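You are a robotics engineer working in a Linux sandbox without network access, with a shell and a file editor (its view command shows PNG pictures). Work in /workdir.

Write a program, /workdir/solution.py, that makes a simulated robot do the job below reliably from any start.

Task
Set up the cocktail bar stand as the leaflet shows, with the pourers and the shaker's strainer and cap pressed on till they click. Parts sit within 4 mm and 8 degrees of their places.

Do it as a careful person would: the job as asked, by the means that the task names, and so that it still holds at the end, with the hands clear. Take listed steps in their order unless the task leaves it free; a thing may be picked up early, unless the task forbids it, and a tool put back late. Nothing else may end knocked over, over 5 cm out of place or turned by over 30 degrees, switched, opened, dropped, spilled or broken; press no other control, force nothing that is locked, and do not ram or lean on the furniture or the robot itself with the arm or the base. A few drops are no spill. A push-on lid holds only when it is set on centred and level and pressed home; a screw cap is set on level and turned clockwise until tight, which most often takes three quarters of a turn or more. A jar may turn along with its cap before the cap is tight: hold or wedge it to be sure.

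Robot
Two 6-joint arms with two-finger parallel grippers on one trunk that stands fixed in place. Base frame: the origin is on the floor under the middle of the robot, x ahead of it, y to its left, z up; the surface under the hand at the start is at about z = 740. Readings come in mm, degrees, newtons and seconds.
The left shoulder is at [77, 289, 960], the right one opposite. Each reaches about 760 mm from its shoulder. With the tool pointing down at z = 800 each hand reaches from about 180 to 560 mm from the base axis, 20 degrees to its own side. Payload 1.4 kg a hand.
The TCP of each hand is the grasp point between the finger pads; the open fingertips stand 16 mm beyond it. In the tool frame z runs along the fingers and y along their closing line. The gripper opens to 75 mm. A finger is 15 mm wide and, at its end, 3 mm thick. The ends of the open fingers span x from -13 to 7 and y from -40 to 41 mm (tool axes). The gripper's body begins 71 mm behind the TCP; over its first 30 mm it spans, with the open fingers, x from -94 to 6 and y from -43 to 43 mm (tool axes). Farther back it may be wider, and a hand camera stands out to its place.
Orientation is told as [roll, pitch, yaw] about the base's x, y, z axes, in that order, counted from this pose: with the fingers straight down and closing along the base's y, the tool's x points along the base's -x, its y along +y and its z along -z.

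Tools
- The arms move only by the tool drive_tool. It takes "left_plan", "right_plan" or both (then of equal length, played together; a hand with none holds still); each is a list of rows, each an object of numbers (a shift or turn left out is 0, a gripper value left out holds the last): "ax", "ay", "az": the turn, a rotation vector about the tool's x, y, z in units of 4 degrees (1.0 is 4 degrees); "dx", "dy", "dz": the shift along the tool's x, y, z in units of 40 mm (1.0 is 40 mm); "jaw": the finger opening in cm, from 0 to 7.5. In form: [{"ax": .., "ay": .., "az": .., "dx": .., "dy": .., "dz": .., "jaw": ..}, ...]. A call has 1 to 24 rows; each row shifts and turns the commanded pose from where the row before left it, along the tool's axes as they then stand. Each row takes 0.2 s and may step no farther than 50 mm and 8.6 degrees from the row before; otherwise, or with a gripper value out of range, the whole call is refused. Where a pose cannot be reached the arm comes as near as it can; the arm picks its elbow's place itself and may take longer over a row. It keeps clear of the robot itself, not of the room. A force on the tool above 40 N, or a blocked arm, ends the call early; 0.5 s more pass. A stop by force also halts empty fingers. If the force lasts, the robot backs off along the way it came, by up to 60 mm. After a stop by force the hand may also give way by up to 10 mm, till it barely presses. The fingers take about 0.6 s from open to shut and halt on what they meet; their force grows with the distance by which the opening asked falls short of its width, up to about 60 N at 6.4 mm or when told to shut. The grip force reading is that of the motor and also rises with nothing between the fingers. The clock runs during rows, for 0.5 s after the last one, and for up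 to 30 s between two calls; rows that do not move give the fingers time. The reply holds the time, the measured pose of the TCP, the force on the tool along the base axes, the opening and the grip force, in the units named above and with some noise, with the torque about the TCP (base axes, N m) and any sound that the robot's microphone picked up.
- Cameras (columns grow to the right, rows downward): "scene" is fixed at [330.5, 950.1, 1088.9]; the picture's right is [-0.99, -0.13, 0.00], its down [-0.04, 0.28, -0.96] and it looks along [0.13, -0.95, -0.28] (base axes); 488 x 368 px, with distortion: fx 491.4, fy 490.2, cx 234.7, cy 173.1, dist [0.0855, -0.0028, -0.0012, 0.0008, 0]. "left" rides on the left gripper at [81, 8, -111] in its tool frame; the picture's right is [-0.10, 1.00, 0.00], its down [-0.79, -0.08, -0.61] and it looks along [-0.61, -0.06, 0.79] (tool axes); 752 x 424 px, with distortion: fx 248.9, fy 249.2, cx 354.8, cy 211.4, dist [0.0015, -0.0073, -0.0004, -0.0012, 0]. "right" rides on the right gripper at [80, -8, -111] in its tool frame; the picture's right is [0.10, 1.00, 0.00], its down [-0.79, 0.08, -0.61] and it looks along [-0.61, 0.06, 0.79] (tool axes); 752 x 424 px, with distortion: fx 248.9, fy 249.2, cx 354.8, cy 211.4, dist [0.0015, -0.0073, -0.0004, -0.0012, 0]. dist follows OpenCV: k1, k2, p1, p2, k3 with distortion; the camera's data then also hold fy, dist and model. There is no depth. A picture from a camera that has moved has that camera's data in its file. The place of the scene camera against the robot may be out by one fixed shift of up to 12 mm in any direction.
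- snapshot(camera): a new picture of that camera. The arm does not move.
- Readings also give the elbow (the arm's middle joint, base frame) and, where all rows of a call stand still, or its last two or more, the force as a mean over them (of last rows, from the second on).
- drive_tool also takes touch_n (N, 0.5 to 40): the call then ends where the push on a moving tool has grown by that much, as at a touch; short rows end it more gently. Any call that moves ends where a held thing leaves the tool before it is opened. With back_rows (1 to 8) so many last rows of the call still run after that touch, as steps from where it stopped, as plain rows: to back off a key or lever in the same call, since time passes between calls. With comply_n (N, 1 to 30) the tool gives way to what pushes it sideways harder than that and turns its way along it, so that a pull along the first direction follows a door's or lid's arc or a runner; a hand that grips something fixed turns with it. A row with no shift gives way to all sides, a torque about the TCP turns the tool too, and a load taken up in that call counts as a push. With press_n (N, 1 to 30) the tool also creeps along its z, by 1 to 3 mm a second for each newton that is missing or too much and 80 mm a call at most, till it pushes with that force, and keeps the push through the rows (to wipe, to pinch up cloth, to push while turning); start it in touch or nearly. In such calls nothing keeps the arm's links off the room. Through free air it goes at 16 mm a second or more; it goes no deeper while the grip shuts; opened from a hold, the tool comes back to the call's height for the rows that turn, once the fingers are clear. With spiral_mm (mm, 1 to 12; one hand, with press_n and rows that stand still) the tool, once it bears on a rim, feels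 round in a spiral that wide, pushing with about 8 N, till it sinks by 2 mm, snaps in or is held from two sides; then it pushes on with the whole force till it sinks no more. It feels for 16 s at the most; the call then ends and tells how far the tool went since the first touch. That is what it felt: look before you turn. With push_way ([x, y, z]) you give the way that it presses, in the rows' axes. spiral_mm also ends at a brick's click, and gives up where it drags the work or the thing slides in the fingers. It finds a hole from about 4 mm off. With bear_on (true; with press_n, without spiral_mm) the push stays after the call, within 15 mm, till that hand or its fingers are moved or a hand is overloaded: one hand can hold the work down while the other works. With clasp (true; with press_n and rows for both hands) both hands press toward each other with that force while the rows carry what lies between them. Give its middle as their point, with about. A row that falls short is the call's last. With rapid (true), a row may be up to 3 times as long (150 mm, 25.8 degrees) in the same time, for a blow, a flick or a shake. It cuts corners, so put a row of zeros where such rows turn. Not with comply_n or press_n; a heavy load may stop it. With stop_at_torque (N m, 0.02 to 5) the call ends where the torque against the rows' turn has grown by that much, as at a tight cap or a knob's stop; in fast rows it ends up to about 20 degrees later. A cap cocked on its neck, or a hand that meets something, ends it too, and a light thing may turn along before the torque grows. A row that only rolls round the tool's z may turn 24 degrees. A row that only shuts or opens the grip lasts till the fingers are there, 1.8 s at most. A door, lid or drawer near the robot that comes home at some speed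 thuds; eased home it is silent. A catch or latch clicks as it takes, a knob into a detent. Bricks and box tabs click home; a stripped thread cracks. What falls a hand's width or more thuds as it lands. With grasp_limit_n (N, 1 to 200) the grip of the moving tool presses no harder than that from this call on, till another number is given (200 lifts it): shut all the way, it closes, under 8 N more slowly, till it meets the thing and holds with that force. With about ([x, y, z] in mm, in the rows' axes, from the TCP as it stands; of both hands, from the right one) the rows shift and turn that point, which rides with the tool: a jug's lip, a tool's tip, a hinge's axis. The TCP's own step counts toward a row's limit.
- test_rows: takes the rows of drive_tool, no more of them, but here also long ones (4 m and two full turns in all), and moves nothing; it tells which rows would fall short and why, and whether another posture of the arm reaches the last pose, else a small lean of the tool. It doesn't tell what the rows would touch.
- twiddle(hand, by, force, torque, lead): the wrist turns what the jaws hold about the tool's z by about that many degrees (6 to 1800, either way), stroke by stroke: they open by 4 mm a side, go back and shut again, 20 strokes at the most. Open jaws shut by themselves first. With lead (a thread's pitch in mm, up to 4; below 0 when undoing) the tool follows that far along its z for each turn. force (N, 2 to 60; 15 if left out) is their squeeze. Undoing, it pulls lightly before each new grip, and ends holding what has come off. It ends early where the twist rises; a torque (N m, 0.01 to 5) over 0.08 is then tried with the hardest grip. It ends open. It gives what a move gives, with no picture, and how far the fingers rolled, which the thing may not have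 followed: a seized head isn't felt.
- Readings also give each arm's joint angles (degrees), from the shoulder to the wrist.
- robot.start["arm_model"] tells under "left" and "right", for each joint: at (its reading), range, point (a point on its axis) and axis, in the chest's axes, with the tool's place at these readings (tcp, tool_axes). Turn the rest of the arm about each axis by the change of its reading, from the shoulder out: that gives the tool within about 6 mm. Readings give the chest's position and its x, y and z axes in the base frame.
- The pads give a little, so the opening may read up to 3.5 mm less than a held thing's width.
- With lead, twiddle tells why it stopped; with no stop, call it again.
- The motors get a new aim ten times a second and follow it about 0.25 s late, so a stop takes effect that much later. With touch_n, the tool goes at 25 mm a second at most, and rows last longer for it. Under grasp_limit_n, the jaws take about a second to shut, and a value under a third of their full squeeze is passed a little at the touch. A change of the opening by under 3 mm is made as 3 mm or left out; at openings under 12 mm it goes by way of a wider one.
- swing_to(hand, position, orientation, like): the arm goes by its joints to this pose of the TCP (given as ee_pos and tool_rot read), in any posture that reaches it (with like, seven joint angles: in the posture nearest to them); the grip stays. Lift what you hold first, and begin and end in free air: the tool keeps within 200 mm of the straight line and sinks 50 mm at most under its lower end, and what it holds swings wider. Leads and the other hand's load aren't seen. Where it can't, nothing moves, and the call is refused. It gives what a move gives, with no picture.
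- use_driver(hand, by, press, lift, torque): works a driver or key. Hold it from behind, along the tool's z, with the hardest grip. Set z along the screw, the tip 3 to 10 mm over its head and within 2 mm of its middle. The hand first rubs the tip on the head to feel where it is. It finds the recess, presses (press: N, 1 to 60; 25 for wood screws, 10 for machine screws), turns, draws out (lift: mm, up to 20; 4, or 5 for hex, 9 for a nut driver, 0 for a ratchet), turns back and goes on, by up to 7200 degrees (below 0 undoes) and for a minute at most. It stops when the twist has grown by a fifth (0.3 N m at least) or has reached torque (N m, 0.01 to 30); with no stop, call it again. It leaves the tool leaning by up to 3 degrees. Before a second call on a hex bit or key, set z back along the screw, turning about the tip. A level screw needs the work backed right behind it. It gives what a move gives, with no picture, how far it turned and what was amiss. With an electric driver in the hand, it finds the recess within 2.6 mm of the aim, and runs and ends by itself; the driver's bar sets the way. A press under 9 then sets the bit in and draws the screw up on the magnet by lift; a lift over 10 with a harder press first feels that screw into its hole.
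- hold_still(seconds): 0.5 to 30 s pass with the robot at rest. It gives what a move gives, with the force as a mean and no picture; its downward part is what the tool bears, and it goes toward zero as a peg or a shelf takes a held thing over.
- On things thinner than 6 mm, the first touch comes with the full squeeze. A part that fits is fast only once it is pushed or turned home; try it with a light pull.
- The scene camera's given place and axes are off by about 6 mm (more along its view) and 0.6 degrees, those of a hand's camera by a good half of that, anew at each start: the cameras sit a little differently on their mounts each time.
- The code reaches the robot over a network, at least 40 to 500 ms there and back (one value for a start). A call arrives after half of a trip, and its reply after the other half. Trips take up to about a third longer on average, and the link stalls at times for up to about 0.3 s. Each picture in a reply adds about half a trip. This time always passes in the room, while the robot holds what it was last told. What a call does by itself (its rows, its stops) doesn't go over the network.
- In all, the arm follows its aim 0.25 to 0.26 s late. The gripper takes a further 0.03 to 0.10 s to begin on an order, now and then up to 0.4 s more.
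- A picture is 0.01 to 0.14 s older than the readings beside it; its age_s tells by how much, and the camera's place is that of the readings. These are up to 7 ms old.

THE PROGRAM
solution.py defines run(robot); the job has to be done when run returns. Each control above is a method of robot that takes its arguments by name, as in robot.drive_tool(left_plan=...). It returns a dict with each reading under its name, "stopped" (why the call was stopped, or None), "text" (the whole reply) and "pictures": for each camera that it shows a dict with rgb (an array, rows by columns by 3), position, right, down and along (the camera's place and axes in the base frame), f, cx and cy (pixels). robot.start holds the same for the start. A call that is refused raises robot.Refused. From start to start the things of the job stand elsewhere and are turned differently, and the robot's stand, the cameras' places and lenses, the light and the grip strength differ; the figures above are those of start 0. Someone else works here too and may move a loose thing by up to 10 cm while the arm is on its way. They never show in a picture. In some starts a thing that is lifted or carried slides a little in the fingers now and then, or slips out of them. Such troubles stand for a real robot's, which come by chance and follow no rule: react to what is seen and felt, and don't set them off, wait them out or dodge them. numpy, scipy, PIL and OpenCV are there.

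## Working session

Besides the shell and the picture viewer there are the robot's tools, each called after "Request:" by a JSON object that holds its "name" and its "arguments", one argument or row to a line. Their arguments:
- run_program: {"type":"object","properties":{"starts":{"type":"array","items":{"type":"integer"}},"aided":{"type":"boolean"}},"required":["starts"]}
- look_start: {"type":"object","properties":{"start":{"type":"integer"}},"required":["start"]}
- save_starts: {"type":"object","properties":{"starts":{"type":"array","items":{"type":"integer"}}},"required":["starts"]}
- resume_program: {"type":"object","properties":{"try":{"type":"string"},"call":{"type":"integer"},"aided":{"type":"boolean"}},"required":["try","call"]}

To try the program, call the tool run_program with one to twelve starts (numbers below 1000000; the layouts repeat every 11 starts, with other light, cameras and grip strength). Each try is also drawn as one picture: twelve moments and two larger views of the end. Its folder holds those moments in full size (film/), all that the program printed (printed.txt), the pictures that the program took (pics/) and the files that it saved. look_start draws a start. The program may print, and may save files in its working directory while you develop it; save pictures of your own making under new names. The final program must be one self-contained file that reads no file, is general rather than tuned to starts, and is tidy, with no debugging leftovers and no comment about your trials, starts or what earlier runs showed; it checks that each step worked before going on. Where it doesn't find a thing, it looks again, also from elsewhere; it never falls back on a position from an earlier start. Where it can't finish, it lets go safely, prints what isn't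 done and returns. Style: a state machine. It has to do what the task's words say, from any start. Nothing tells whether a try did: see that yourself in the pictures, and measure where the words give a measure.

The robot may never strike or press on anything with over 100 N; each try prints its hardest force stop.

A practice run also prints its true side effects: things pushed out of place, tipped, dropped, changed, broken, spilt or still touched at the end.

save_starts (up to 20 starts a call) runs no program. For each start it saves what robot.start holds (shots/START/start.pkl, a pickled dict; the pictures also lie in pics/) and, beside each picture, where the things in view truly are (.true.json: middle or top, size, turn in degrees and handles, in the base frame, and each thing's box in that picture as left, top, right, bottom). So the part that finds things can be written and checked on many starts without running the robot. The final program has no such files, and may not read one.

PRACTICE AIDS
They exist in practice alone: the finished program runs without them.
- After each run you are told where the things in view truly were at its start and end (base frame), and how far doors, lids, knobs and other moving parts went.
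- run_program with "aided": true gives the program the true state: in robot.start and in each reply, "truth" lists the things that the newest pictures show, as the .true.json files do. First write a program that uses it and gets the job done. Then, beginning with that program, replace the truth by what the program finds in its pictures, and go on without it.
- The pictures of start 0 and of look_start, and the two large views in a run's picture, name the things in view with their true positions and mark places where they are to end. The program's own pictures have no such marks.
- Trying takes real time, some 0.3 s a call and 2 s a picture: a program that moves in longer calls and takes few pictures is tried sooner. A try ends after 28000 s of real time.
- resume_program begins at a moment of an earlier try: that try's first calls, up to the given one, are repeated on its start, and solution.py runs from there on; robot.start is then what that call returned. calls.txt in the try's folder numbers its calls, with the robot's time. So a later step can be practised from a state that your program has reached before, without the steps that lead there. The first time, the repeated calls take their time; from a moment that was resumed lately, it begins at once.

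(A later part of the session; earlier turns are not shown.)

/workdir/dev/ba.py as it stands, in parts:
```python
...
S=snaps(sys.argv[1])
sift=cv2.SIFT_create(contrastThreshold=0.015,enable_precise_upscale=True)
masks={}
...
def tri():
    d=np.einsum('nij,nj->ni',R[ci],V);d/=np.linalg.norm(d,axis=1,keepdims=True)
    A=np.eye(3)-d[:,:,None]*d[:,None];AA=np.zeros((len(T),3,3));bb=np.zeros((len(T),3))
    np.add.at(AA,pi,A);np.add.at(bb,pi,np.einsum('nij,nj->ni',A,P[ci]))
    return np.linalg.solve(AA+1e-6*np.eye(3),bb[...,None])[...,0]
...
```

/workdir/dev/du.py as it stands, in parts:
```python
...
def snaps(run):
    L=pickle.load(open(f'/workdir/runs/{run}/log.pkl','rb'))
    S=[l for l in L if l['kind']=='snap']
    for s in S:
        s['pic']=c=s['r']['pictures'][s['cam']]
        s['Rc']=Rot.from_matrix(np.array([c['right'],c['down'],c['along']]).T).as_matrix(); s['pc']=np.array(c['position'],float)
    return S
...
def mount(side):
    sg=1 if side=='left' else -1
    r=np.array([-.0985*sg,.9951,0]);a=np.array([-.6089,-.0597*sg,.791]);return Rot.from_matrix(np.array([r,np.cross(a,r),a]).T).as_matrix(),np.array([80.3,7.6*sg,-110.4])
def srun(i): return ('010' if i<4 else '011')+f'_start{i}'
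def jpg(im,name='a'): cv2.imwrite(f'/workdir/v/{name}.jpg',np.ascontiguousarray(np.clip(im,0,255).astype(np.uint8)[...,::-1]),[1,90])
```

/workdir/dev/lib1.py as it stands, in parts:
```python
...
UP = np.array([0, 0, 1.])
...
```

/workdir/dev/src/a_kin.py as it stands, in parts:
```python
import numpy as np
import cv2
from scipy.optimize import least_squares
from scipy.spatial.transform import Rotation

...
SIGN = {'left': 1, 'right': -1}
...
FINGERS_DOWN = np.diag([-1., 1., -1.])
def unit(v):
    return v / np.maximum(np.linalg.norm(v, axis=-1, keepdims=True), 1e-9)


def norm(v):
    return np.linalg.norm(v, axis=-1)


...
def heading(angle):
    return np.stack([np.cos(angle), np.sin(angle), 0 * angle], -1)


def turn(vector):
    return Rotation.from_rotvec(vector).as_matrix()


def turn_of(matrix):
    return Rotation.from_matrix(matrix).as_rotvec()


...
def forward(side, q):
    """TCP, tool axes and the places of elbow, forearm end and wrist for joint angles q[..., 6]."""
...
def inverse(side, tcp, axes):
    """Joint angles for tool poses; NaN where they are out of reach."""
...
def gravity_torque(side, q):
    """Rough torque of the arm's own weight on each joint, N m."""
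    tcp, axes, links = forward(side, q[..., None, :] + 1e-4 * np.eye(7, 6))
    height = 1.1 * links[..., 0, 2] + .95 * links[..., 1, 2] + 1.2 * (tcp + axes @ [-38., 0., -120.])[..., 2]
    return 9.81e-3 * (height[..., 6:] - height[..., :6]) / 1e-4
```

View /workdir/v/a.jpg

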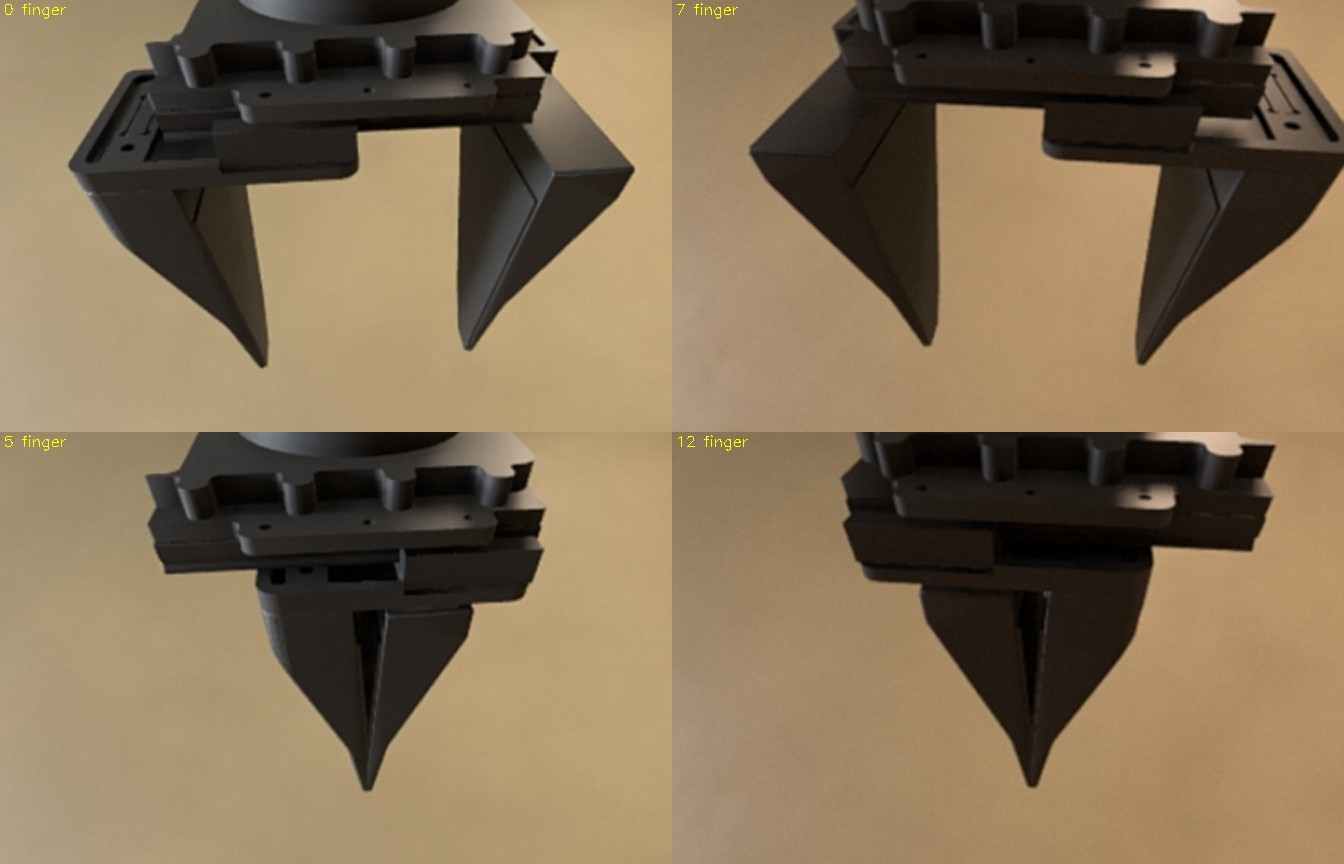

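```bash
cd /workdir/dev/src; cat > b_shapes.py <<'E'


# ---------------------------------------------------------------- the things (mm)

TABLE = 740.


class Board:
    """A wooden block with round holes; its origin is the middle of its top, x to its back."""

    def __init__(self, size, holes, rings=()):
        self.half, self.thickness, self.holes, self.rings = np.array(size[:2]) / 2, size[2], holes, rings
        self.origin, self.axes = None, np.eye(3)

    def local(self, points):
        return (points - self.origin) @ self.axes

    def hole(self, name):
        return self.origin + self.axes @ [*self.holes[name][:2], 0.]

    def distance(self, points):
        outside = np.abs(self.local(points) + [0, 0, self.thickness / 2]) - [*self.half, self.thickness / 2]
        return norm(np.maximum(outside, 0)) + np.minimum(outside.max(-1), 0)

    def edges(self, eye):
        """Points on the edges that can be seen from `eye`, and the edges' directions."""
        points, ways = [], []
        for u, v, radius in (*self.holes.values(), *self.rings):
            out = heading(np.linspace(0, 2 * np.pi, int(8 + 1.3 * radius), endpoint=False))
            points.append([u, v, 0] + radius * out)
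            ways.append(np.cross(UP, out))
        for k, sign in ((0, 1), (0, -1), (1, 1), (1, -1)):
            way = np.eye(3)[1 - k]
            line = sign * self.half[k] * np.eye(3)[k] + np.arange(5 - self.half[1 - k], self.half[1 - k], 10)[:, None] * way
            facing = sign * self.local(eye)[k] > self.half[k] + 20
            for drop in (0, self.thickness)[:1 + facing]:
                points.append(line - drop * UP)
                ways.append(way + 0 * line)
        return self.origin + np.vstack(points) @ self.axes.T, np.vstack(ways) @ self.axes.T


PICK_HOLES = {f'pick {k + 1}': (-39.8, 136.7 - 34.17 * k, 2.25) for k in range(4)}
STAND_HOLES = {'orange': (36, 122.8, 20.45), 'green': (36, 58.6, 20.45), 'red': (36, -5.6, 20.45),
               'muddler': (38, -59.8, 12.2), 'tin': (34, -119.8, 24.5), 'jar': (-38, -23.5, 24.5),
               'jigger': (-42, -125.8, 16.6), 'stirrer': (-39.8, -77.9, 3.), **PICK_HOLES}
STAND_RINGS = [(u, v, radius + 3.15) for u, v, radius in STAND_HOLES.values() if radius < 5]

# A finger in tool axes: its back edge (x, z), and its thickness at the front face (z, y).
FINGER_FRONT = 6.
FINGER_BACK = np.array([(-5, 16), (-8.5, 12), (-14, 6), (-19, 0), (-26, -8), (-32.5, -16), (-40, -23), (-85, -71)])
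FINGER_THICKNESS = np.array([(16, 2.5), (13, 3), (8, 4), (0, 5.6), (-8, 7), (-19, 10.3), (-28, 14.2), (-39, 18.8),
                             (-48, 22.5), (-56, 25), (-71, 25)])


def finger_back(z):
    return np.interp(-z, -FINGER_BACK[:, 1], FINGER_BACK[:, 0])


def finger_thickness(z):
    return np.interp(-z, -FINGER_THICKNESS[:, 0], FINGER_THICKNESS[:, 1])


def finger_edges(opening):
    """The open fingers' outline as the hand's camera sees it, in tool axes."""
    points, ways = [], []
    for sign in (1, -1):
        gap = opening / 2
        low, high = np.arange(14., -22, -2), np.arange(14., -46, -2)
        lines = [np.c_[finger_back(low), sign * gap + 0 * low, low],
                 np.c_[FINGER_FRONT + 0 * high, sign * (gap + finger_thickness(high)), high]]
        lines += [np.array([[FINGER_BACK[0, 0], sign * (gap + y), 16.] for y in (.9, 1.1, 1.3, 1.5, 1.7)])]
        points += lines
        ways += [unit(np.gradient(line, axis=0)) for line in lines]
    return np.vstack(points), np.vstack(ways)


def hand_outline(opening):
    """Convex pieces of the hand (corners in tool axes) that hide the room from its camera."""
    pieces = [np.array([(x, y, z) for x in (8, -94) for y in (-44, 44) for z in (-64, -110)], float)]
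    for sign in (1, -1):
        for heights in ((16, 0, -16), (-16, -40, -71)):
            pieces.append(np.array([(x, sign * (opening / 2 + y), z) for z in heights
                                    for x in (FINGER_FRONT, finger_back(z)) for y in (0, finger_thickness(z))]))
        pieces.append(np.array([(x, sign * (opening / 2 + y), z) for x in (8, -40) for y in (-36, 27) for z in (-56, -71)]))
    return pieces
E
cat > c_view.py <<'E'


# ---------------------------------------------------------------- pictures and edge fitting

def sample(image, pixels):
    flat = pixels.reshape(-1, 2).astype(np.float32)
    padded = np.pad(flat, ((0, -len(flat) % 256), (0, 0))).reshape(-1, 256, 2)
    values = cv2.remap(image, padded, None, cv2.INTER_LINEAR)
    return values.reshape(padded.shape[0] * 256, -1)[:len(flat)].reshape(*pixels.shape[:-1], -1)


class View:
    """A picture of a hand's camera, with the best estimate of where the camera was."""

    def __init__(self, picture, side, joints, opening):
        self.rgb = np.ascontiguousarray(picture['rgb'][..., :3])
        self.focal = np.array([picture['f'], picture.get('fy', picture['f'])])
        self.centre = np.array([picture['cx'], picture['cy']])
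        self.lens = np.array(picture.get('dist', np.zeros(5)))
        self.side, self.joints, self.opening = side, joints, opening
        self.eye = self.axes = self.free = self.wood = None
        self.cache = {}

    def pixels(self, local):
        xy = local[..., :2] / np.maximum(local[..., 2:], 1.)
        x, y = xy[..., 0], xy[..., 1]
        r2 = np.minimum(x * x + y * y, 4.)
        k1, k2, p1, p2, k3 = self.lens
        gain = 1 + r2 * (k1 + r2 * (k2 + r2 * k3))
        return self.centre + self.focal * np.stack([x * gain + 2 * p1 * x * y + p2 * (r2 + 2 * x * x),
                                                    y * gain + 2 * p2 * x * y + p1 * (r2 + 2 * y * y)], -1)

    def project(self, points):
        return self.pixels((points - self.eye) @ self.axes)

    def mask_hand(self, mount_place, mount_axes):
        free = np.zeros(self.rgb.shape[:2], np.uint8)
        free[1:-1, 1:-1] = 1
        for piece in hand_outline(self.opening):
            corners = self.pixels((piece - mount_place) @ mount_axes)
            cv2.fillConvexPoly(free, cv2.convexHull(corners.round().astype(np.int32)), 0)
        self.free = cv2.erode(free, np.ones((7, 7), np.uint8))

    def shows(self, points):
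        column, row = np.moveaxis(self.project(points).round(), -1, 0)
        height, width = self.free.shape
        inside = self.free[row.clip(0, height - 1).astype(int), column.clip(0, width - 1).astype(int)] > 0
        return inside & (unit(points - self.eye) @ self.axes[:, 2] > .4)

    def learn_wood(self):
        """The table's colour in this picture; all other colours are told against it."""
        grid = np.mgrid[200:700:20, -500:560:20, TABLE:TABLE + 1].reshape(3, -1).T
        colours = sample(self.rgb, self.project(grid[self.shows(grid)].reshape(-1, 3)).reshape(-1, 2)).astype(float)
        colours = colours[colours.sum(1) >= np.percentile(colours.sum(1), 35)]
        self.wood = np.median(colours, 0)

    def contrast(self):
        """Brightness, and the two ways in which a colour can differ from the table's, weighted for edges."""
        if 'contrast' not in self.cache:
            mix = np.array([[1 / 3, 1 / 3, 1 / 3], [1.6, -1.6, 0], [.5, .5, -1]]) / self.wood
            self.cache['contrast'] = cv2.GaussianBlur(cv2.transform(self.rgb.astype(np.float32), mix), (0, 0), .6)
        return self.cache['contrast']

    def edge_field(self, blur):
        """Edge strength times (cos, sin) of twice the gradient's angle."""
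        if 'field' not in self.cache:
            image = self.contrast()
            light = 8 * (cv2.blur(image[..., 0], (7, 7))[..., None] + .3)
            gx, gy = cv2.Sobel(image, -1, 1, 0) / light, cv2.Sobel(image, -1, 0, 1) / light
            field = np.dstack([(gx * gx - gy * gy).sum(2), 2 * (gx * gy).sum(2)])
            self.cache['field'] = field / (norm(field)[..., None] + .035 ** 2) * self.free[..., None]
        if blur not in self.cache:
            self.cache[blur] = cv2.GaussianBlur(self.cache['field'], (0, 0), blur)
        return self.cache[blur]

    def normals(self, points, ways):
        along = unit(self.project(points + .05 * ways) - self.project(points))
        return along[..., ::-1] * [1, -1]

    def motion(self, points, pivot):
        """How the points' pixels move with a turn about `pivot` and a shift of what they lie on."""
        shift = np.stack([self.project(points + .01 * step) - self.project(points) for step in np.eye(3)], -1) / .01
        return np.concatenate([np.cross((points - pivot)[:, None], shift), shift], -1)


def doubled(normals):
    x, y = normals[..., 0], normals[..., 1]
    return np.stack([x * x - y * y, 2 * x * y], -1)


def search_edges(view, points, ways, pivot, spread, blurs):
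    """The turn and shift, drawn from the covariance `spread`, that best lays the edges on the picture's."""
    pixels, motion = view.project(points), view.motion(points, pivot)
    wanted = doubled(view.normals(points, ways))
    mean, now = np.zeros(6), spread
    for k, blur in enumerate(blurs):
        twists = RNG.multivariate_normal(mean, now, 400 if k else 1200, method='eigh')
        moved = pixels + (twists @ motion.reshape(-1, 6).T).reshape(len(twists), -1, 2)
        score = np.einsum('tpc,pc->t', sample(view.edge_field(blur), moved), wanted)
        best = twists[np.argsort(-score)[:12]]
        mean = best[:4].mean(0)
        now = np.cov(best.T) + spread * .1 ** (1 + .5 * k)
    return mean


def refine_edges(view, points, ways, pivot, spread, start, widths=(1.6, 1.1, .8, .6, .5, .5)):
    """Fit edges to a fraction of a pixel. Gives the twist, what the picture tells of it, and the share found."""
    normals = view.normals(points, ways)
    slope = np.einsum('pc,pck->pk', normals, view.motion(points, pivot))
    offsets = np.arange(-6, 6.1, .5)
    lines = sample(view.contrast(), view.project(points)[:, None] + offsets[:, None] * normals[:, None])
    strength = norm(lines[:, 2:] - lines[:, :-2]) / (lines[..., 0].mean(1, keepdims=True) + .3)
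    before, here, after = strength[:, :-2], strength[:, 1:-1], strength[:, 2:]
    places = offsets[2:-2] + .25 * (before - after) / np.minimum(before - 2 * here + after, -1e-6)
    peaks = np.where((here > before) & (here >= after), here ** 2 / (here ** 2 + .04 ** 2), 0)
    prior, twist = np.linalg.inv(spread), np.zeros(6)
    for width in widths:
        pull = peaks / (1 + ((places - (slope @ twist)[:, None]) / width) ** 2) ** 2
        nearest = pull.argmax(1)[:, None]
        weight, target = np.take_along_axis(pull, nearest, 1), np.take_along_axis(places, nearest, 1)
        weighted = slope * weight / (EDGE_NOISE * width / widths[-1]) ** 2
        information = weighted.T @ slope
        twist = np.linalg.solve(information + prior, (weighted.T @ target)[:, 0] - prior @ start)
    return twist, information, float(weight.mean())


EDGE_NOISE = .7


def fit_edges(view, edges, pivot, spread, blurs=(), rounds=2):
    """Fit a rigid thing. `edges(rotation, shift)` gives its visible edges after that move about `pivot`."""
    twist, information, found = np.zeros(6), np.zeros((6, 6)), 0.
    stages = [blurs[:3], blurs[3:]] if len(blurs) > 3 else [blurs] * bool(blurs)
    for k, stage in enumerate(stages + [None] * rounds):
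        points, ways = edges(turn(twist[:3]), twist[3:])
        if len(points) < 8:
            return np.zeros(6), np.zeros((6, 6)), 0.
        if stage:
            step = search_edges(view, points, ways, pivot + twist[3:], spread * .1 ** k, stage)
        else:
            step, information, found = refine_edges(view, points, ways, pivot + twist[3:], spread, twist)
        twist = np.r_[turn_of(turn(step[:3]) @ turn(twist[:3])), twist[3:] + step[3:]]
    return twist, information, found
E
cd ..; cat > build.py <<'E'
import glob
open('/workdir/dev/sol.py','w').write(''.join(open(f).read() for f in sorted(glob.glob('/workdir/dev/src/[a-z]_*.py'))))
E
cat > dv.py <<'E'
import sys,os,pickle,time; sys.path.insert(0,'/workdir/dev'); exec(open('/workdir/dev/build.py').read())
from sol import *
import sol
from du import grid,jpg,srun,snaps,mount
np.set_printoptions(precision=2,suppress=True,linewidth=170)
def draw(v,pts,col=(0,255,255),k=3,box=None,im=None):
    u=v.project(pts)
    if box is None: box=np.r_[u.min(0)-12,u.max(0)+12].astype(int).clip(0,[751,423,752,424])
    if im is None: im=cv2.resize(v.rgb[box[1]:box[3],box[0]:box[2]],None,fx=k,fy=k,interpolation=cv2.INTER_CUBIC)
    for p in (u-box[:2]+.5)*k-.5: cv2.circle(im,tuple((p*8).round().astype(int).tolist()),6,col,-1,8,3)
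    return im
def up(im): return np.ascontiguousarray(im[::-1,::-1])
def oldviews(run):
    V=[]
    for s in snaps(run):
        if s['cam']=='scene': continue
        Rm,tm=mount(s['side']);R=s['Rc']@Rm.T
        v=View(s['pic'],s['side'],inverse(s['side'],s['pc']-R@tm,R),s['w']);v.eye,v.axes=s['pc'],s['Rc'];v.cq=s['cq'];v.truth=s['r'].get('truth');v.tag=s['tag']
        v.mask_hand(tm,Rm);v.learn_wood();V.append(v)
    return V
E
cat > t.py <<'E'
from dv import *
ims=[];T=[]
for i in range(11):
    V=oldviews(srun(i))
    for side in SIGN:
        W=[v for v in V if v.side==side];Rm,tm=mount(side)
        f=View({'rgb':np.percentile([v.rgb for v in W],70,axis=0).astype(np.uint8),'f':248.9,'fy':249.2,'cx':354.8,'cy':211.4,'dist':W[0].lens},side,None,75.)
        f.eye,f.axes,f.wood=tm,Rm,W[0].wood;f.free=np.ones((424,752),np.uint8)
        P,D=finger_edges(W[0].opening)
        t=time.time();tw,I,fo=fit_edges(f,lambda R,s:((P-tm)@R.T+tm+s,D@R.T),tm,np.diag(np.r_[[np.radians(.3)]*3,[2.5]*3]**2),(3,2,1.2))
        print(i,side,np.degrees(tw[:3]),tw[3:],round(fo,2),round(time.time()-t,2));T.append(tw)
        if i<2: 
            ims.append(up(draw(f,(P-tm)@turn(tw[:3]).T+tm+tw[3:],box=np.array([190,160,530,300]),k=2)))
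            m=W[3].rgb.copy();m[W[3].free==0]=m[W[3].free==0]//2+[100,0,0];ims.append(up(m[130:410,30:710]))
print(np.mean(T,0),np.std(T,0));jpg(grid(ims,2))
E
python3 t.py
```

```text
0 left [ 0.05 -0.19  0.11] [-3.69 -4.4   3.99] 0.47 0.04
0 right [-0.05 -0.16 -0.04] [ 1.7   1.48 -2.37] 0.53 0.04
1 left [ 0.03 -0.16  0.06] [ 1.26 -1.79  0.8 ] 0.52 0.04
1 right [-0.26 -0.13  0.11] [ 5.79  0.18 -1.96] 0.5 0.03
2 left [-0.16 -0.02  0.15] [ 2.9  -1.7  -3.91] 0.53 0.03
2 right [ 0.02 -0.23 -0.1 ] [-0.31  2.24  3.82] 0.52 0.03
3 left [-0.06 -0.38  0.02] [-6.22  0.18  0.24] 0.55 0.04
3 right [-0.04  0.04  0.04] [ 5.06 -0.55 -1.88] 0.54 0.04
4 left [ 0.04 -0.26  0.05] [-0.8  -1.57  3.85] 0.48 0.03
4 right [-0.06 -0.26  0.02] [ 0.88  0.53 -1.06] 0.53 0.03
5 left [ 0.01 -0.25  0.04] [-3.26 -1.81  4.19] 0.53 0.03
5 right [-0.05 -0.19  0.17] [-1.12 -3.53  2.51] 0.54 0.04
6 left [ 0.13 -0.18 -0.08] [-2.37 -0.35  4.77] 0.5 0.04
6 right [ 0.03 -0.01 -0.04] [ 3.5   0.54 -2.21] 0.53 0.04
7 left [ 0.   -0.36 -0.03] [-1.54  0.03  3.66] 0.42 0.04
7 right [ 0.25 -0.2  -0.18] [ 3.18  1.35 -0.4 ] 0.53 0.03
8 left [-0.12 -0.21  0.15] [-1.06 -1.47 -0.98] 0.46 0.03
8 right [ 0.09 -0.31 -0.11] [-3.63  0.99  4.08] 0.41 0.04
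9 left [-0.1  -0.12  0.07] [2.68 0.12 1.54] 0.5 0.03
9 right [ 0.1  -0.24 -0.12] [1.54 1.67 2.84] 0.54 0.04
10 left [ 0.04 -0.2  -0.07] [-2.28  1.36  0.01] 0.52 0.06
10 right [-0.32 -0.27  0.36] [ 2.28 -4.86 -2.41] 0.48 0.05
[-0.   -0.    0.    0.2  -0.52  0.87] [0.   0.   0.   3.02 1.9  2.68]
```

View /workdir/v/a.jpg

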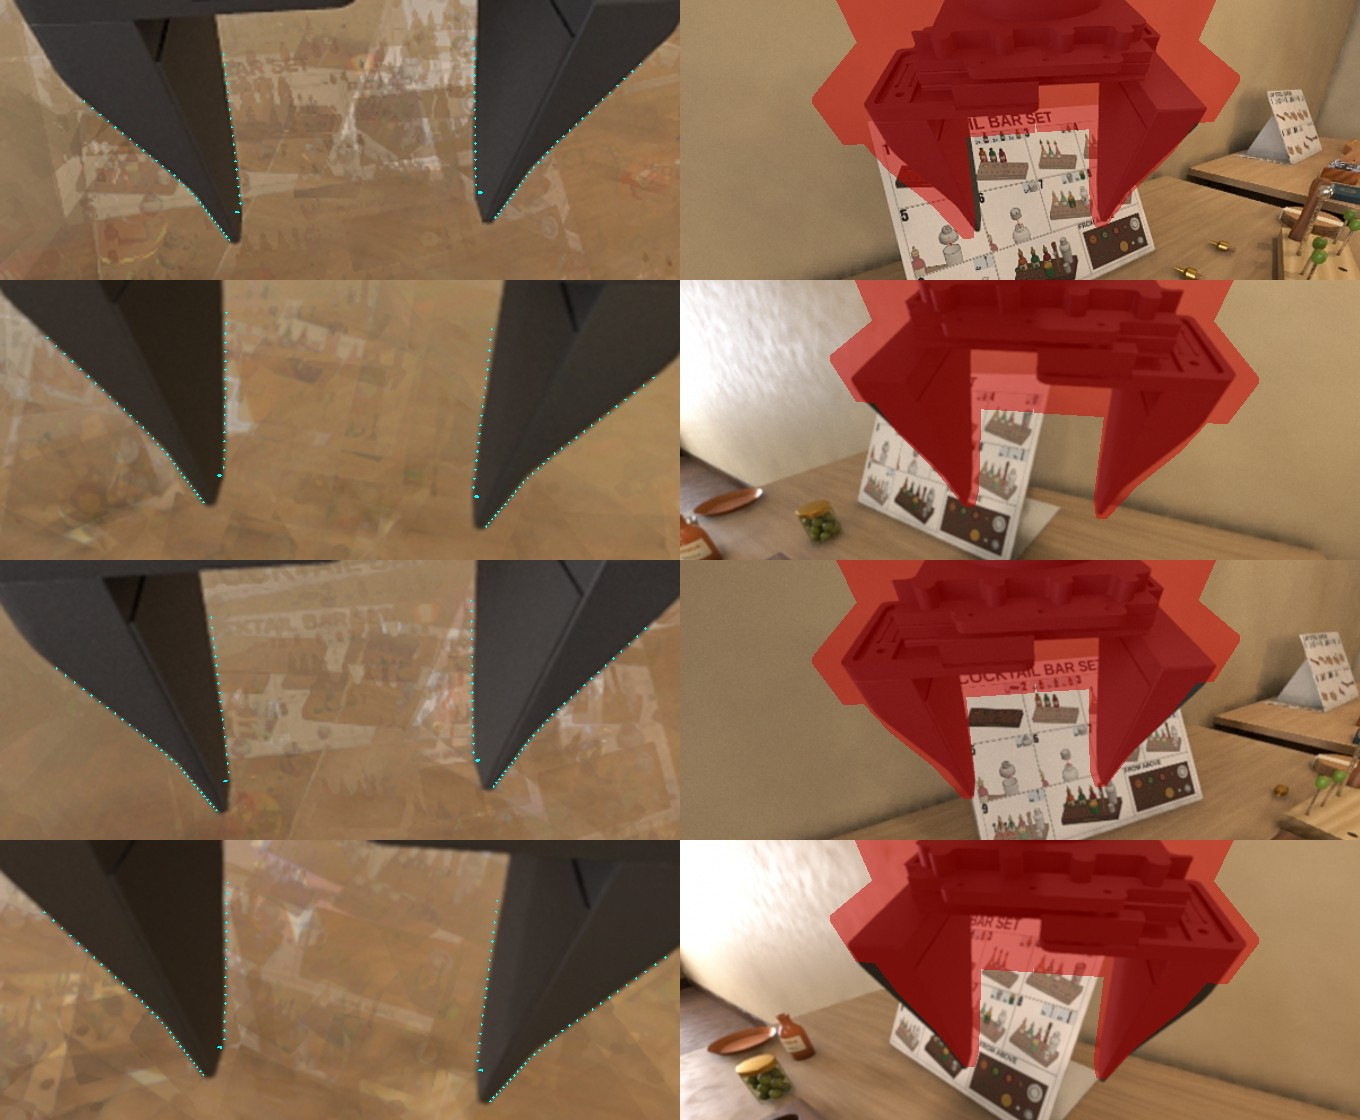

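```bash
cd /workdir/dev; python3 - <<'E'
s=open('src/b_shapes.py').read()
s=s.replace("""        lines += [np.array([[FINGER_BACK[0, 0], sign * (gap + y), 16.] for y in (.9, 1.1, 1.3, 1.5, 1.7)])]
""","""        lines += [np.array([[FINGER_FRONT, sign * (gap + y), 16.] for y in np.linspace(.9, 1.6, 8)]),
                  np.array([[x, sign * gap, 16.] for x in (4, 2, 0, -2, -4)])]
""")
open('src/b_shapes.py','w').write(s)
E
cat > t.py <<'E'
from dv import *
T=[];O=[]
for i in range(11):
    V=oldviews(srun(i))
    for side in SIGN:
        W=[v for v in V if v.side==side];Rm,tm=mount(side)
        f=View({'rgb':np.percentile([v.rgb for v in W],70,axis=0).astype(np.uint8),'f':248.9,'fy':249.2,'cx':354.8,'cy':211.4,'dist':W[0].lens},side,None,75.)
        f.eye,f.axes,f.wood=tm,Rm,W[0].wood;f.free=np.ones((424,752),np.uint8)
        P,D=finger_edges(W[0].opening)
        t=time.time();tw,I,fo=fit_edges(f,lambda R,s:((P-tm)@R.T+tm+s,D@R.T),tm,np.diag(np.r_[[np.radians(.3)]*3,[3]*3]**2),(3,2,1.2))
        T.append(np.r_[np.degrees(tw[:3]),tw[3:],fo,np.linalg.norm(tw[3:])])
        X=(P-tm)@turn(tw[:3]).T+tm+tw[3:];n=f.normals(X,D);o=np.arange(-3,3.01,.1)
        L=sample(f.contrast(),f.project(X)[:,None]+o[:,None]*n[:,None])[...,0];g=np.abs(L[:,10:]-L[:,:-10]);e=o[5:-5][g.argmax(1)]
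        N=len(P)//2;way=np.where((np.arange(2*N)%N>=48)&(np.arange(2*N)%N<56),2,1)
        sl=np.einsum('pc,pck->pk',n,f.motion(X,tm))[np.arange(2*N),3+way]
        O.append(e/sl*np.where(way==1,np.sign(P[:,1]),1))
T=np.array(T);print(T.mean(0),T.std(0));print(T[:,-1])
O=np.array(O)
for s in (0,1):
    m=np.median(O[s::2],0).reshape(2,-1)
    for r in m: print(s,r[:18:2],r[18:48:3],r[48:56:3],r[56:])
E
python3 t.py
```

```text
[-0.03 -0.26  0.08  0.18 -0.43  1.16  0.62  4.71] [0.12 0.11 0.16 3.23 1.9  3.1  0.02 1.75]
[8.22 3.23 2.23 6.45 5.29 4.63 6.32 5.74 4.75 1.74 6.19 5.02 5.95 4.39 5.37 3.32 1.96 7.26 3.11 3.76 2.53 6.09]
0 [-0.06  0.    0.   -0.06  0.17  0.4   0.6   0.7   0.81] [ 0.07  0.   -0.2  -0.19 -0.61 -0.07  0.19  0.07  0.06  0.06] [-0.23  0.   -0.12] [-0.06 -0.06  0.06 -0.12 -0.18]
0 [-0.19 -0.07 -0.06 -0.12  0.06  0.19  0.43  0.54  0.89] [ 0.25 -0.   -0.15 -0.21 -0.45 -0.    0.16 -0.    0.07 -0.  ] [-0.12  0.11  0.11] [-0.06 -0.13 -0.2  -0.06 -0.07]
1 [ 0.    0.12 -0.13 -0.06  0.06  0.25  0.37  0.47  0.94] [ 0.08  0.   -0.07 -0.22 -0.45 -0.07  0.23  0.07  0.07  0.  ] [-0.34 -0.12 -0.12] [ 0.   -0.06 -0.06 -0.13 -0.06]
1 [-0.   -0.06 -0.06 -0.06  0.06  0.46  0.46  0.67  0.91] [ 0.14  0.13 -0.13 -0.18 -0.45 -0.    0.2   0.07  0.12 -0.  ] [-0.12 -0.12 -0.11] [-0.   -0.06 -0.06 -0.11 -0.17]
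```

```bash
cd /workdir/dev; python3 - <<'E'
s=open('src/b_shapes.py').read()
s=s.replace("np.c_[finger_back(low), sign * gap + 0 * low, low]","np.c_[finger_back(low), sign * (gap + .05 * np.maximum(-low, 0)), low]")
s=s.replace("""(16, 2.5), (13, 3), (8, 4), (0, 5.6), (-8, 7), (-19, 10.3), (-28, 14.2), (-39, 18.8),
                             (-48, 22.5), (-56, 25), (-71, 25)]""","""(16, 2.5), (8, 4), (0, 5.4), (-10, 7.1), (-22, 11.8), (-48, 22.5), (-56, 25), (-71, 25)]""")
s=s.replace("self.origin, self.axes = None, np.eye(3)","self.origin, self.axes = np.zeros(3), np.eye(3)")
s=s.replace("""    def local(self, points):
        return (points - self.origin) @ self.axes

    def hole""","""    def put(self, x, y, yaw):
        self.origin, self.axes = np.array([x, y, TABLE + self.thickness]), turn(yaw * UP)

    def local(self, points):
        return (points - self.origin) @ self.axes

    def hole""")
s=s.replace("STAND_HOLES = {","STAND_SIZE = (150, 320, 30)\nSTAND_HOLES = {")
open('src/b_shapes.py','w').write(s)
E
cat > src/d_calib.py <<'E'


# ---------------------------------------------------------------- where the hands truly are

def camera_mount(start, side):
    """The camera's place and axes in the tool's frame, as the robot tells them."""
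    picture = start['pictures'][side]
    tool = read_axes(start[f'{side}_tool_rot'])
    return tool.T @ (np.array(picture['position']) - start[f'{side}_ee_pos']), tool.T @ picture_axes(picture)


def read_axes(roll_pitch_yaw):
    return Rotation.from_euler('xyz', roll_pitch_yaw, degrees=True).as_matrix() @ FINGERS_DOWN


def picture_axes(picture):
    return Rotation.from_matrix(np.array([picture['right'], picture['down'], picture['along']]).T).as_matrix()


class Calibration:
    """Each joint's offset and sag and the stand's place, fitted to all sightings of the stand."""

    PRIOR = np.r_[np.zeros(6), np.radians([0., .0, .0, .0, .0, .0]), np.zeros(3)]
    SPREAD = np.radians([1.8] * 6 + [.001, .15, .15, 1., 1., 1.] + [.3] * 3)
    PLAY = np.radians([.1, .08, .08, .12, .15, .15])

    def __init__(self, start, stand):
        self.stand = stand
        self.told_mount = {side: camera_mount(start, side) for side in SIGN}
        self.mount = dict(self.told_mount)
        self.prior = np.r_[self.PRIOR, self.PRIOR, 500., 0., 0.]
        self.spread = np.r_[self.SPREAD, self.SPREAD, 25., 25., .1]
        self.state, self.covariance = self.prior.copy(), np.diag(self.spread ** 2)
        self.sightings = {side: [] for side in SIGN}

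    def errors(self, side, state=None):
        return np.split((self.state if state is None else state)[:30], 2)[side == 'right']

    def true_joints(self, side, read, state=None):
        errors = self.errors(side, state)
        return read + errors[:6] + errors[6:12] * gravity_torque(side, read)

    def read_joints(self, side, true):
        return 2 * true - self.true_joints(side, true)

    def camera(self, side, true_joints, state=None):
        tcp, axes, _ = forward(side, true_joints)
        place, mount_axes = self.mount[side]
        return tcp + axes @ place, axes @ mount_axes @ turn(self.errors(side, state)[12:])

    def pose_view(self, view):
        view.eye, view.axes = self.camera(view.side, self.true_joints(view.side, view.joints))

    def fit_mount(self, views):
        """The open fingers, which stand still in all of a camera's pictures, show how the camera sits."""
        first = views[0]
        still = first.like(np.sort([view.rgb for view in views], axis=0)[len(views) * 2 // 3])
        still.eye, still.axes = self.told_mount[first.side]
        points, ways = finger_edges(first.opening)
        twist, _, found = fit_edges(still, lambda rotation, shift: ((points - still.eye) @ rotation.T + still.eye + shift,
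                                                                    ways @ rotation.T),
                                    still.eye, np.diag([.004] * 3 + [3.5] * 3) ** 2, (3, 2, 1.2))
        if found > .4:
            back = turn(-twist[:3])
            self.mount[first.side] = still.eye - back @ twist[3:], back @ still.axes
        return found > .4

    def misfit(self, side, read, seen_place, seen_axes, state, play=0.):
        """Turn and shift from the stand's modelled place to where each sighting puts it."""
        eye, axes = self.camera(side, self.true_joints(side, read, state) + play, state)
        origin = np.r_[state[30:32], self.stand.origin[2]]
        return np.c_[turn_of(axes @ seen_axes @ turn(-state[32] * UP)), eye + np.einsum('nij,nj->ni', axes, seen_place) - origin]

    def linearise(self, side, *sighting):
        misfit = self.misfit(side, *sighting, self.state)
        slope = np.zeros((len(misfit), 6, 33))
        for k in [*range(15 * (side == 'right'), 15 + 15 * (side == 'right')), 30, 31, 32]:
            slope[..., k] = (self.misfit(side, *sighting, self.state + 1e-5 * np.eye(33)[k]) - misfit) / 1e-5
        play = slope[..., 15 * (side == 'right'):][..., :6] * self.PLAY
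        return misfit, slope, play @ play.transpose(0, 2, 1) + np.diag([.001] * 3 + [.3] * 3) ** 2

    def doubt(self, view):
        """Covariance of the stand's place as this view will find it."""
        seen = view.axes.T @ (self.stand.origin - view.eye), view.axes.T @ self.stand.axes
        _, slope, play = self.linearise(view.side, view.joints[None], seen[0][None], seen[1][None])
        return slope[0] @ self.covariance @ slope[0].T + play[0]

    def add(self, view, twist, information):
        seen = view.axes.T @ (self.stand.origin + twist[3:] - view.eye), view.axes.T @ turn(twist[:3]) @ self.stand.axes
        self.sightings[view.side].append((view.joints, *seen, information))

    def update(self, rounds=2):
        for _ in range(rounds):
            normal, pull = np.diag(self.spread ** -2.), (self.prior - self.state) / self.spread ** 2
            for side, sightings in self.sightings.items():
                if sightings:
                    *sighting, information = map(np.array, zip(*sightings))
                    misfit, slope, play = self.linearise(side, *sighting)
                    weight = np.linalg.solve(np.eye(6) + information @ play, information)
                    weight /= np.sqrt(1 + np.einsum('ni,nij,nj->n', misfit, weight, misfit) / 12)[:, None, None]
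                    normal += np.einsum('nik,nil->kl', slope, weight @ slope)
                    pull -= np.einsum('nik,ni->k', weight @ slope, misfit)
            self.covariance = np.linalg.inv(normal)
            self.state = self.state + self.covariance @ pull
        self.stand.put(*self.state[30:])

    def guess_stand(self, views):
        """The stand is the dark oblong on the table."""
        grid = np.mgrid[200:800:5, -500:500:5, 0:1][..., 0].transpose(1, 2, 0) + [0, 0, TABLE + self.stand.thickness]
        total = sum(view.shows(grid) * np.clip(1 - (sample(view.rgb, view.project(grid)) / view.wood)[..., 1], -.1, .5)
                    for view in views)
        dark = (total / (1. + sum(view.shows(grid) for view in views))).astype(np.float32)
        patch = np.mgrid[-200:205:5, -200:205:5, 0:1][..., 0].transpose(1, 2, 0)
        best = -np.inf
        for yaw in np.radians(np.arange(-40, 41, 5)):
            outside = (np.abs(patch @ turn(yaw * UP))[..., :2] - self.stand.half).max(-1)
            kernel = (outside < 0) - .7 * ((outside > 5) & (outside < 35))
            score = cv2.filter2D(dark, -1, kernel.astype(np.float32))[25:-10, 20:-20]
            if score.max() > best:
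                best = score.max()
                self.prior[30:] = *grid[25:-10, 20:-20][np.unravel_index(score.argmax(), score.shape)][:2], yaw
        self.state[30:] = self.prior[30:]
        self.stand.put(*self.prior[30:])

    def sight_stand(self, view, hidden=None):
        """Fit the stand in a view, and move the view to agree with it. Tells whether that worked."""
        self.pose_view(view)

        def edges(rotation, shift):
            eye = (view.eye - self.stand.origin - shift) @ rotation + self.stand.origin
            points, ways = self.stand.edges(eye)
            points, ways = (points - self.stand.origin) @ rotation.T + self.stand.origin + shift, ways @ rotation.T
            good = view.shows(points) & (norm(points - view.eye) < 600) & (unit(points - view.eye)[:, 2] < -.3)
            if hidden:
                good[good] = ~hidden(view.eye, points[good])
            return points[good], ways[good]

        points = edges(np.eye(3), np.zeros(3))[0]
        if len(points) < 60:
            return False
        spread = 2 * self.doubt(view)
        slip = np.sqrt(np.einsum('pck,kl,pcl->p', *[view.motion(points, self.stand.origin), spread][::1],
                                 view.motion(points, self.stand.origin)).mean())
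        blurs = (7, 5, 4, 3, 2, 1.2) if slip > 8 else (3, 2, 1.2) if slip > 3 else (1.5, 1.2)
        twist, information, found = fit_edges(view, edges, self.stand.origin, spread, blurs)
        view.dbg = (len(points), slip, found)
        if found < .4:
            return False
        self.add(view, twist, information)
        back = turn(-twist[:3])
        view.eye, view.axes = back @ (view.eye - self.stand.origin - twist[3:]) + self.stand.origin, back @ view.axes
        return True
E
python3 - <<'E'
s=open('/workdir/dev/src/c_view.py').read()
s=s.replace("""    def pixels(self, local):""","""    def like(self, rgb):
        \"\"\"Another picture of the same camera, with nothing masked.\"\"\"
        other = copy.copy(self)
        other.rgb, other.free, other.cache = rgb, np.ones_like(self.free), {}
        return other

    def pixels(self, local):""")
open('/workdir/dev/src/c_view.py','w').write(s)
s=open('/workdir/dev/src/a_kin.py').read()
s=s.replace("import numpy as np\nimport cv2\nfrom scipy.optimize import least_squares\n","import copy\n\nimport cv2\nimport numpy as np\n")
open('/workdir/dev/src/a_kin.py','w').write(s)
E
cat >> dv.py <<'E'
def calibrated(run,i,verbose=False,n=99):
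    start=pickle.load(open(f'/workdir/shots/{i}/start.pkl','rb'));stand=Board(STAND_SIZE,STAND_HOLES,STAND_RINGS);C=Calibration(start,stand)
    V=[]
    for s in snaps(run)[:n]:
        if s['cam']=='scene': continue
        tm,Rm=C.told_mount[s['side']];R=s['Rc']@Rm.T
        v=View(s['pic'],s['side'],inverse(s['side'],s['pc']-R@tm,R),s['w']);v.cq=s['cq'];v.truth=s['r'].get('truth');v.tag=s['tag'];C.pose_view(v);v.mask_hand(tm,Rm);v.learn_wood();V.append(v)
    for side in SIGN: assert C.fit_mount([v for v in V if v.side==side][:10])
    for v in V: v.mask_hand(*C.mount[v.side])
    C.guess_stand(V)
    if verbose: print('guess',C.prior[30:])
    def seen(v): C.pose_view(v);p=stand.edges(v.eye)[0];return (v.shows(p)/norm(p-v.eye)).sum()
    todo=sorted(V,key=seen,reverse=True)
    for _ in range(2):
        rest=[]
        for v in todo:
            v.dbg=None
            if C.sight_stand(v): C.update(3 if len(C.sightings[v.side])<3 else 1);v.ok=True
            else: rest.append(v);v.ok=False
            v.cache={}
            if verbose and v.dbg: print(V.index(v),v.ok,np.array(v.dbg))
        todo=rest
    for v in todo: C.pose_view(v);v.dbg=v.dbg or (0,0,0)
    return C,V
E
cat > t.py <<'E'
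from dv import *
t=time.time();C,V=calibrated(srun(0),0,True);print(time.time()-t,C.state[30:]);print(np.degrees(C.state[:30]).reshape(2,15))
E
python3 t.py
```

```text
guess [440.    40.     0.09]
15 True [479.    68.23   0.54]
5 True [431.    49.12   0.67]
8 True [493.    10.73   0.69]
6 True [422.     5.05   0.65]
18 True [494.    10.07   0.46]
7 True [406.     2.64   0.72]
1 True [249.     3.82   0.52]
16 True [241.     5.77   0.64]
11 True [105.     4.21   0.45]
13 True [330.     4.4    0.55]
17 True [298.     2.4    0.56]
4 True [338.     2.22   0.68]
3 True [212.     4.11   0.66]
14 True [179.     2.24   0.46]
0 True [199.     3.5    0.55]
10 False [110.     4.01   0.39]
9 True [108.     2.1    0.63]
10 True [110.    4.    0.4]
2.1737351417541504 [448.77  45.78  -0.01]
[[ 0.15 -1.48  1.2  -1.42 -2.29  1.37  0.    0.07  0.05  0.64 -0.12  0.01 -0.59  0.5  -0.1 ]
 [-1.68 -1.43  1.66  0.72  2.06  3.99  0.    0.08  0.    0.65 -0.39  0.01 -0.48 -0.39  0.14]]
```

```bash
cd /workdir/dev; cat > t.py <<'E'
from dv import *
G=[];out=[]
for i in range(11):
    C,V=calibrated(srun(i),i);C.update(3)
    E=[]
    for side in SIGN:
        *sg,I=map(np.array,zip(*C.sightings[side]));m,sl,pl=C.linearise(side,*sg);W=np.linalg.solve(np.eye(6)+I@pl,I)
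        E+=[len(m),np.sqrt(np.einsum('ni,nij,nj->n',m,W,m).mean()/6),*np.sqrt(np.median(m[:,3:]**2,0))]
    print(i,C.prior[30:].round(2),C.state[30:32].round(1),np.degrees(C.state[32]).round(1),np.array(E),'minfound',np.sort([v.dbg[2] for v in V if v.dbg and v.dbg[2]])[:3])
    G+=list(np.degrees(C.state[:30]).reshape(2,15))
    out.append((C,[(v.side,v.joints,v.cq,v.eye,v.axes,v.ok) for v in V]))
G=np.array(G);print(G[::2].mean(0),G[1::2].mean(0),G.std(0),sep='\n')
pickle.dump(out,open('cal.pkl','wb'))
E
python3 t.py
```

```text
0 [440.    40.     0.09] [448.7  45.8] -0.8 [9.   0.88 1.1  0.64 0.36 8.   1.22 1.33 0.99 0.99] minfound [0.4  0.45 0.46]
1 [445. -30.   0.] [441.2 -14.3] -2.3 [8.   0.79 1.14 1.1  0.58 9.   0.84 1.1  0.98 0.45] minfound [0.45 0.46 0.52]
2 [470. -45.   0.] [504.8 -56.7] -1.1 [6.   0.98 1.25 1.04 0.81 9.   0.93 0.87 0.96 0.57] minfound [0.37 0.53 0.54]
3 [435. -25.   0.] [458.5  -4.5] -0.5 [9.   0.85 0.9  0.68 0.35 9.   0.78 0.9  0.57 0.3 ] minfound [0.4  0.45 0.45]
4 [455. 100.   0.] [449.7 146.2] -0.6 [10.    0.8   0.41  0.73  0.47  5.    0.81  1.43  0.99  0.91] minfound [0.52 0.53 0.58]
5 [505. 130.   0.] [495.2 139.3] -0.9 [10.    1.26  0.79  1.07  0.7   6.    0.61  0.99  0.65  0.54] minfound [0.44 0.48 0.48]
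6 [495.  -5.   0.] [500.8  55.7] 0.4 [9.   0.84 0.34 1.23 0.24 8.   0.75 0.96 0.97 0.56] minfound [0.43 0.45 0.54]
7 [490.  45.   0.] [498.8  57.1] 1.0 [9.   0.8  1.04 1.05 0.26 8.   0.63 0.95 0.68 0.4 ] minfound [0.51 0.52 0.54]
8 [515. 110.   0.] [496.8  97.7] 0.0 [9.   0.66 0.49 0.78 0.5  7.   0.71 0.88 0.73 0.95] minfound [0.39 0.44 0.46]
9 [500.  85.   0.] [498.3 105.4] 0.5 [9.   1.16 0.66 1.11 0.39 6.   0.56 0.42 0.88 0.3 ] minfound [0.36 0.42 0.44]
10 [550.   110.     0.09] [549.6  99.8] -0.1 [9.   1.24 0.83 1.28 0.48 7.   0.71 1.13 1.06 0.74] minfound [0.4  0.41 0.46]
[-0.26 -0.76  0.58 -0.57 -0.22  0.9   0.    0.04  0.03  0.57  0.03  0.   -0.55  0.24 -0.04]
[-0.41 -0.66  1.06  0.17 -0.11  1.06  0.    0.02  0.01  0.33  0.07  0.   -0.52 -0.09 -0.  ]
[1.   0.48 0.56 1.51 1.43 2.26 0.   0.02 0.03 0.21 0.32 0.   0.13 0.22 0.12]
```

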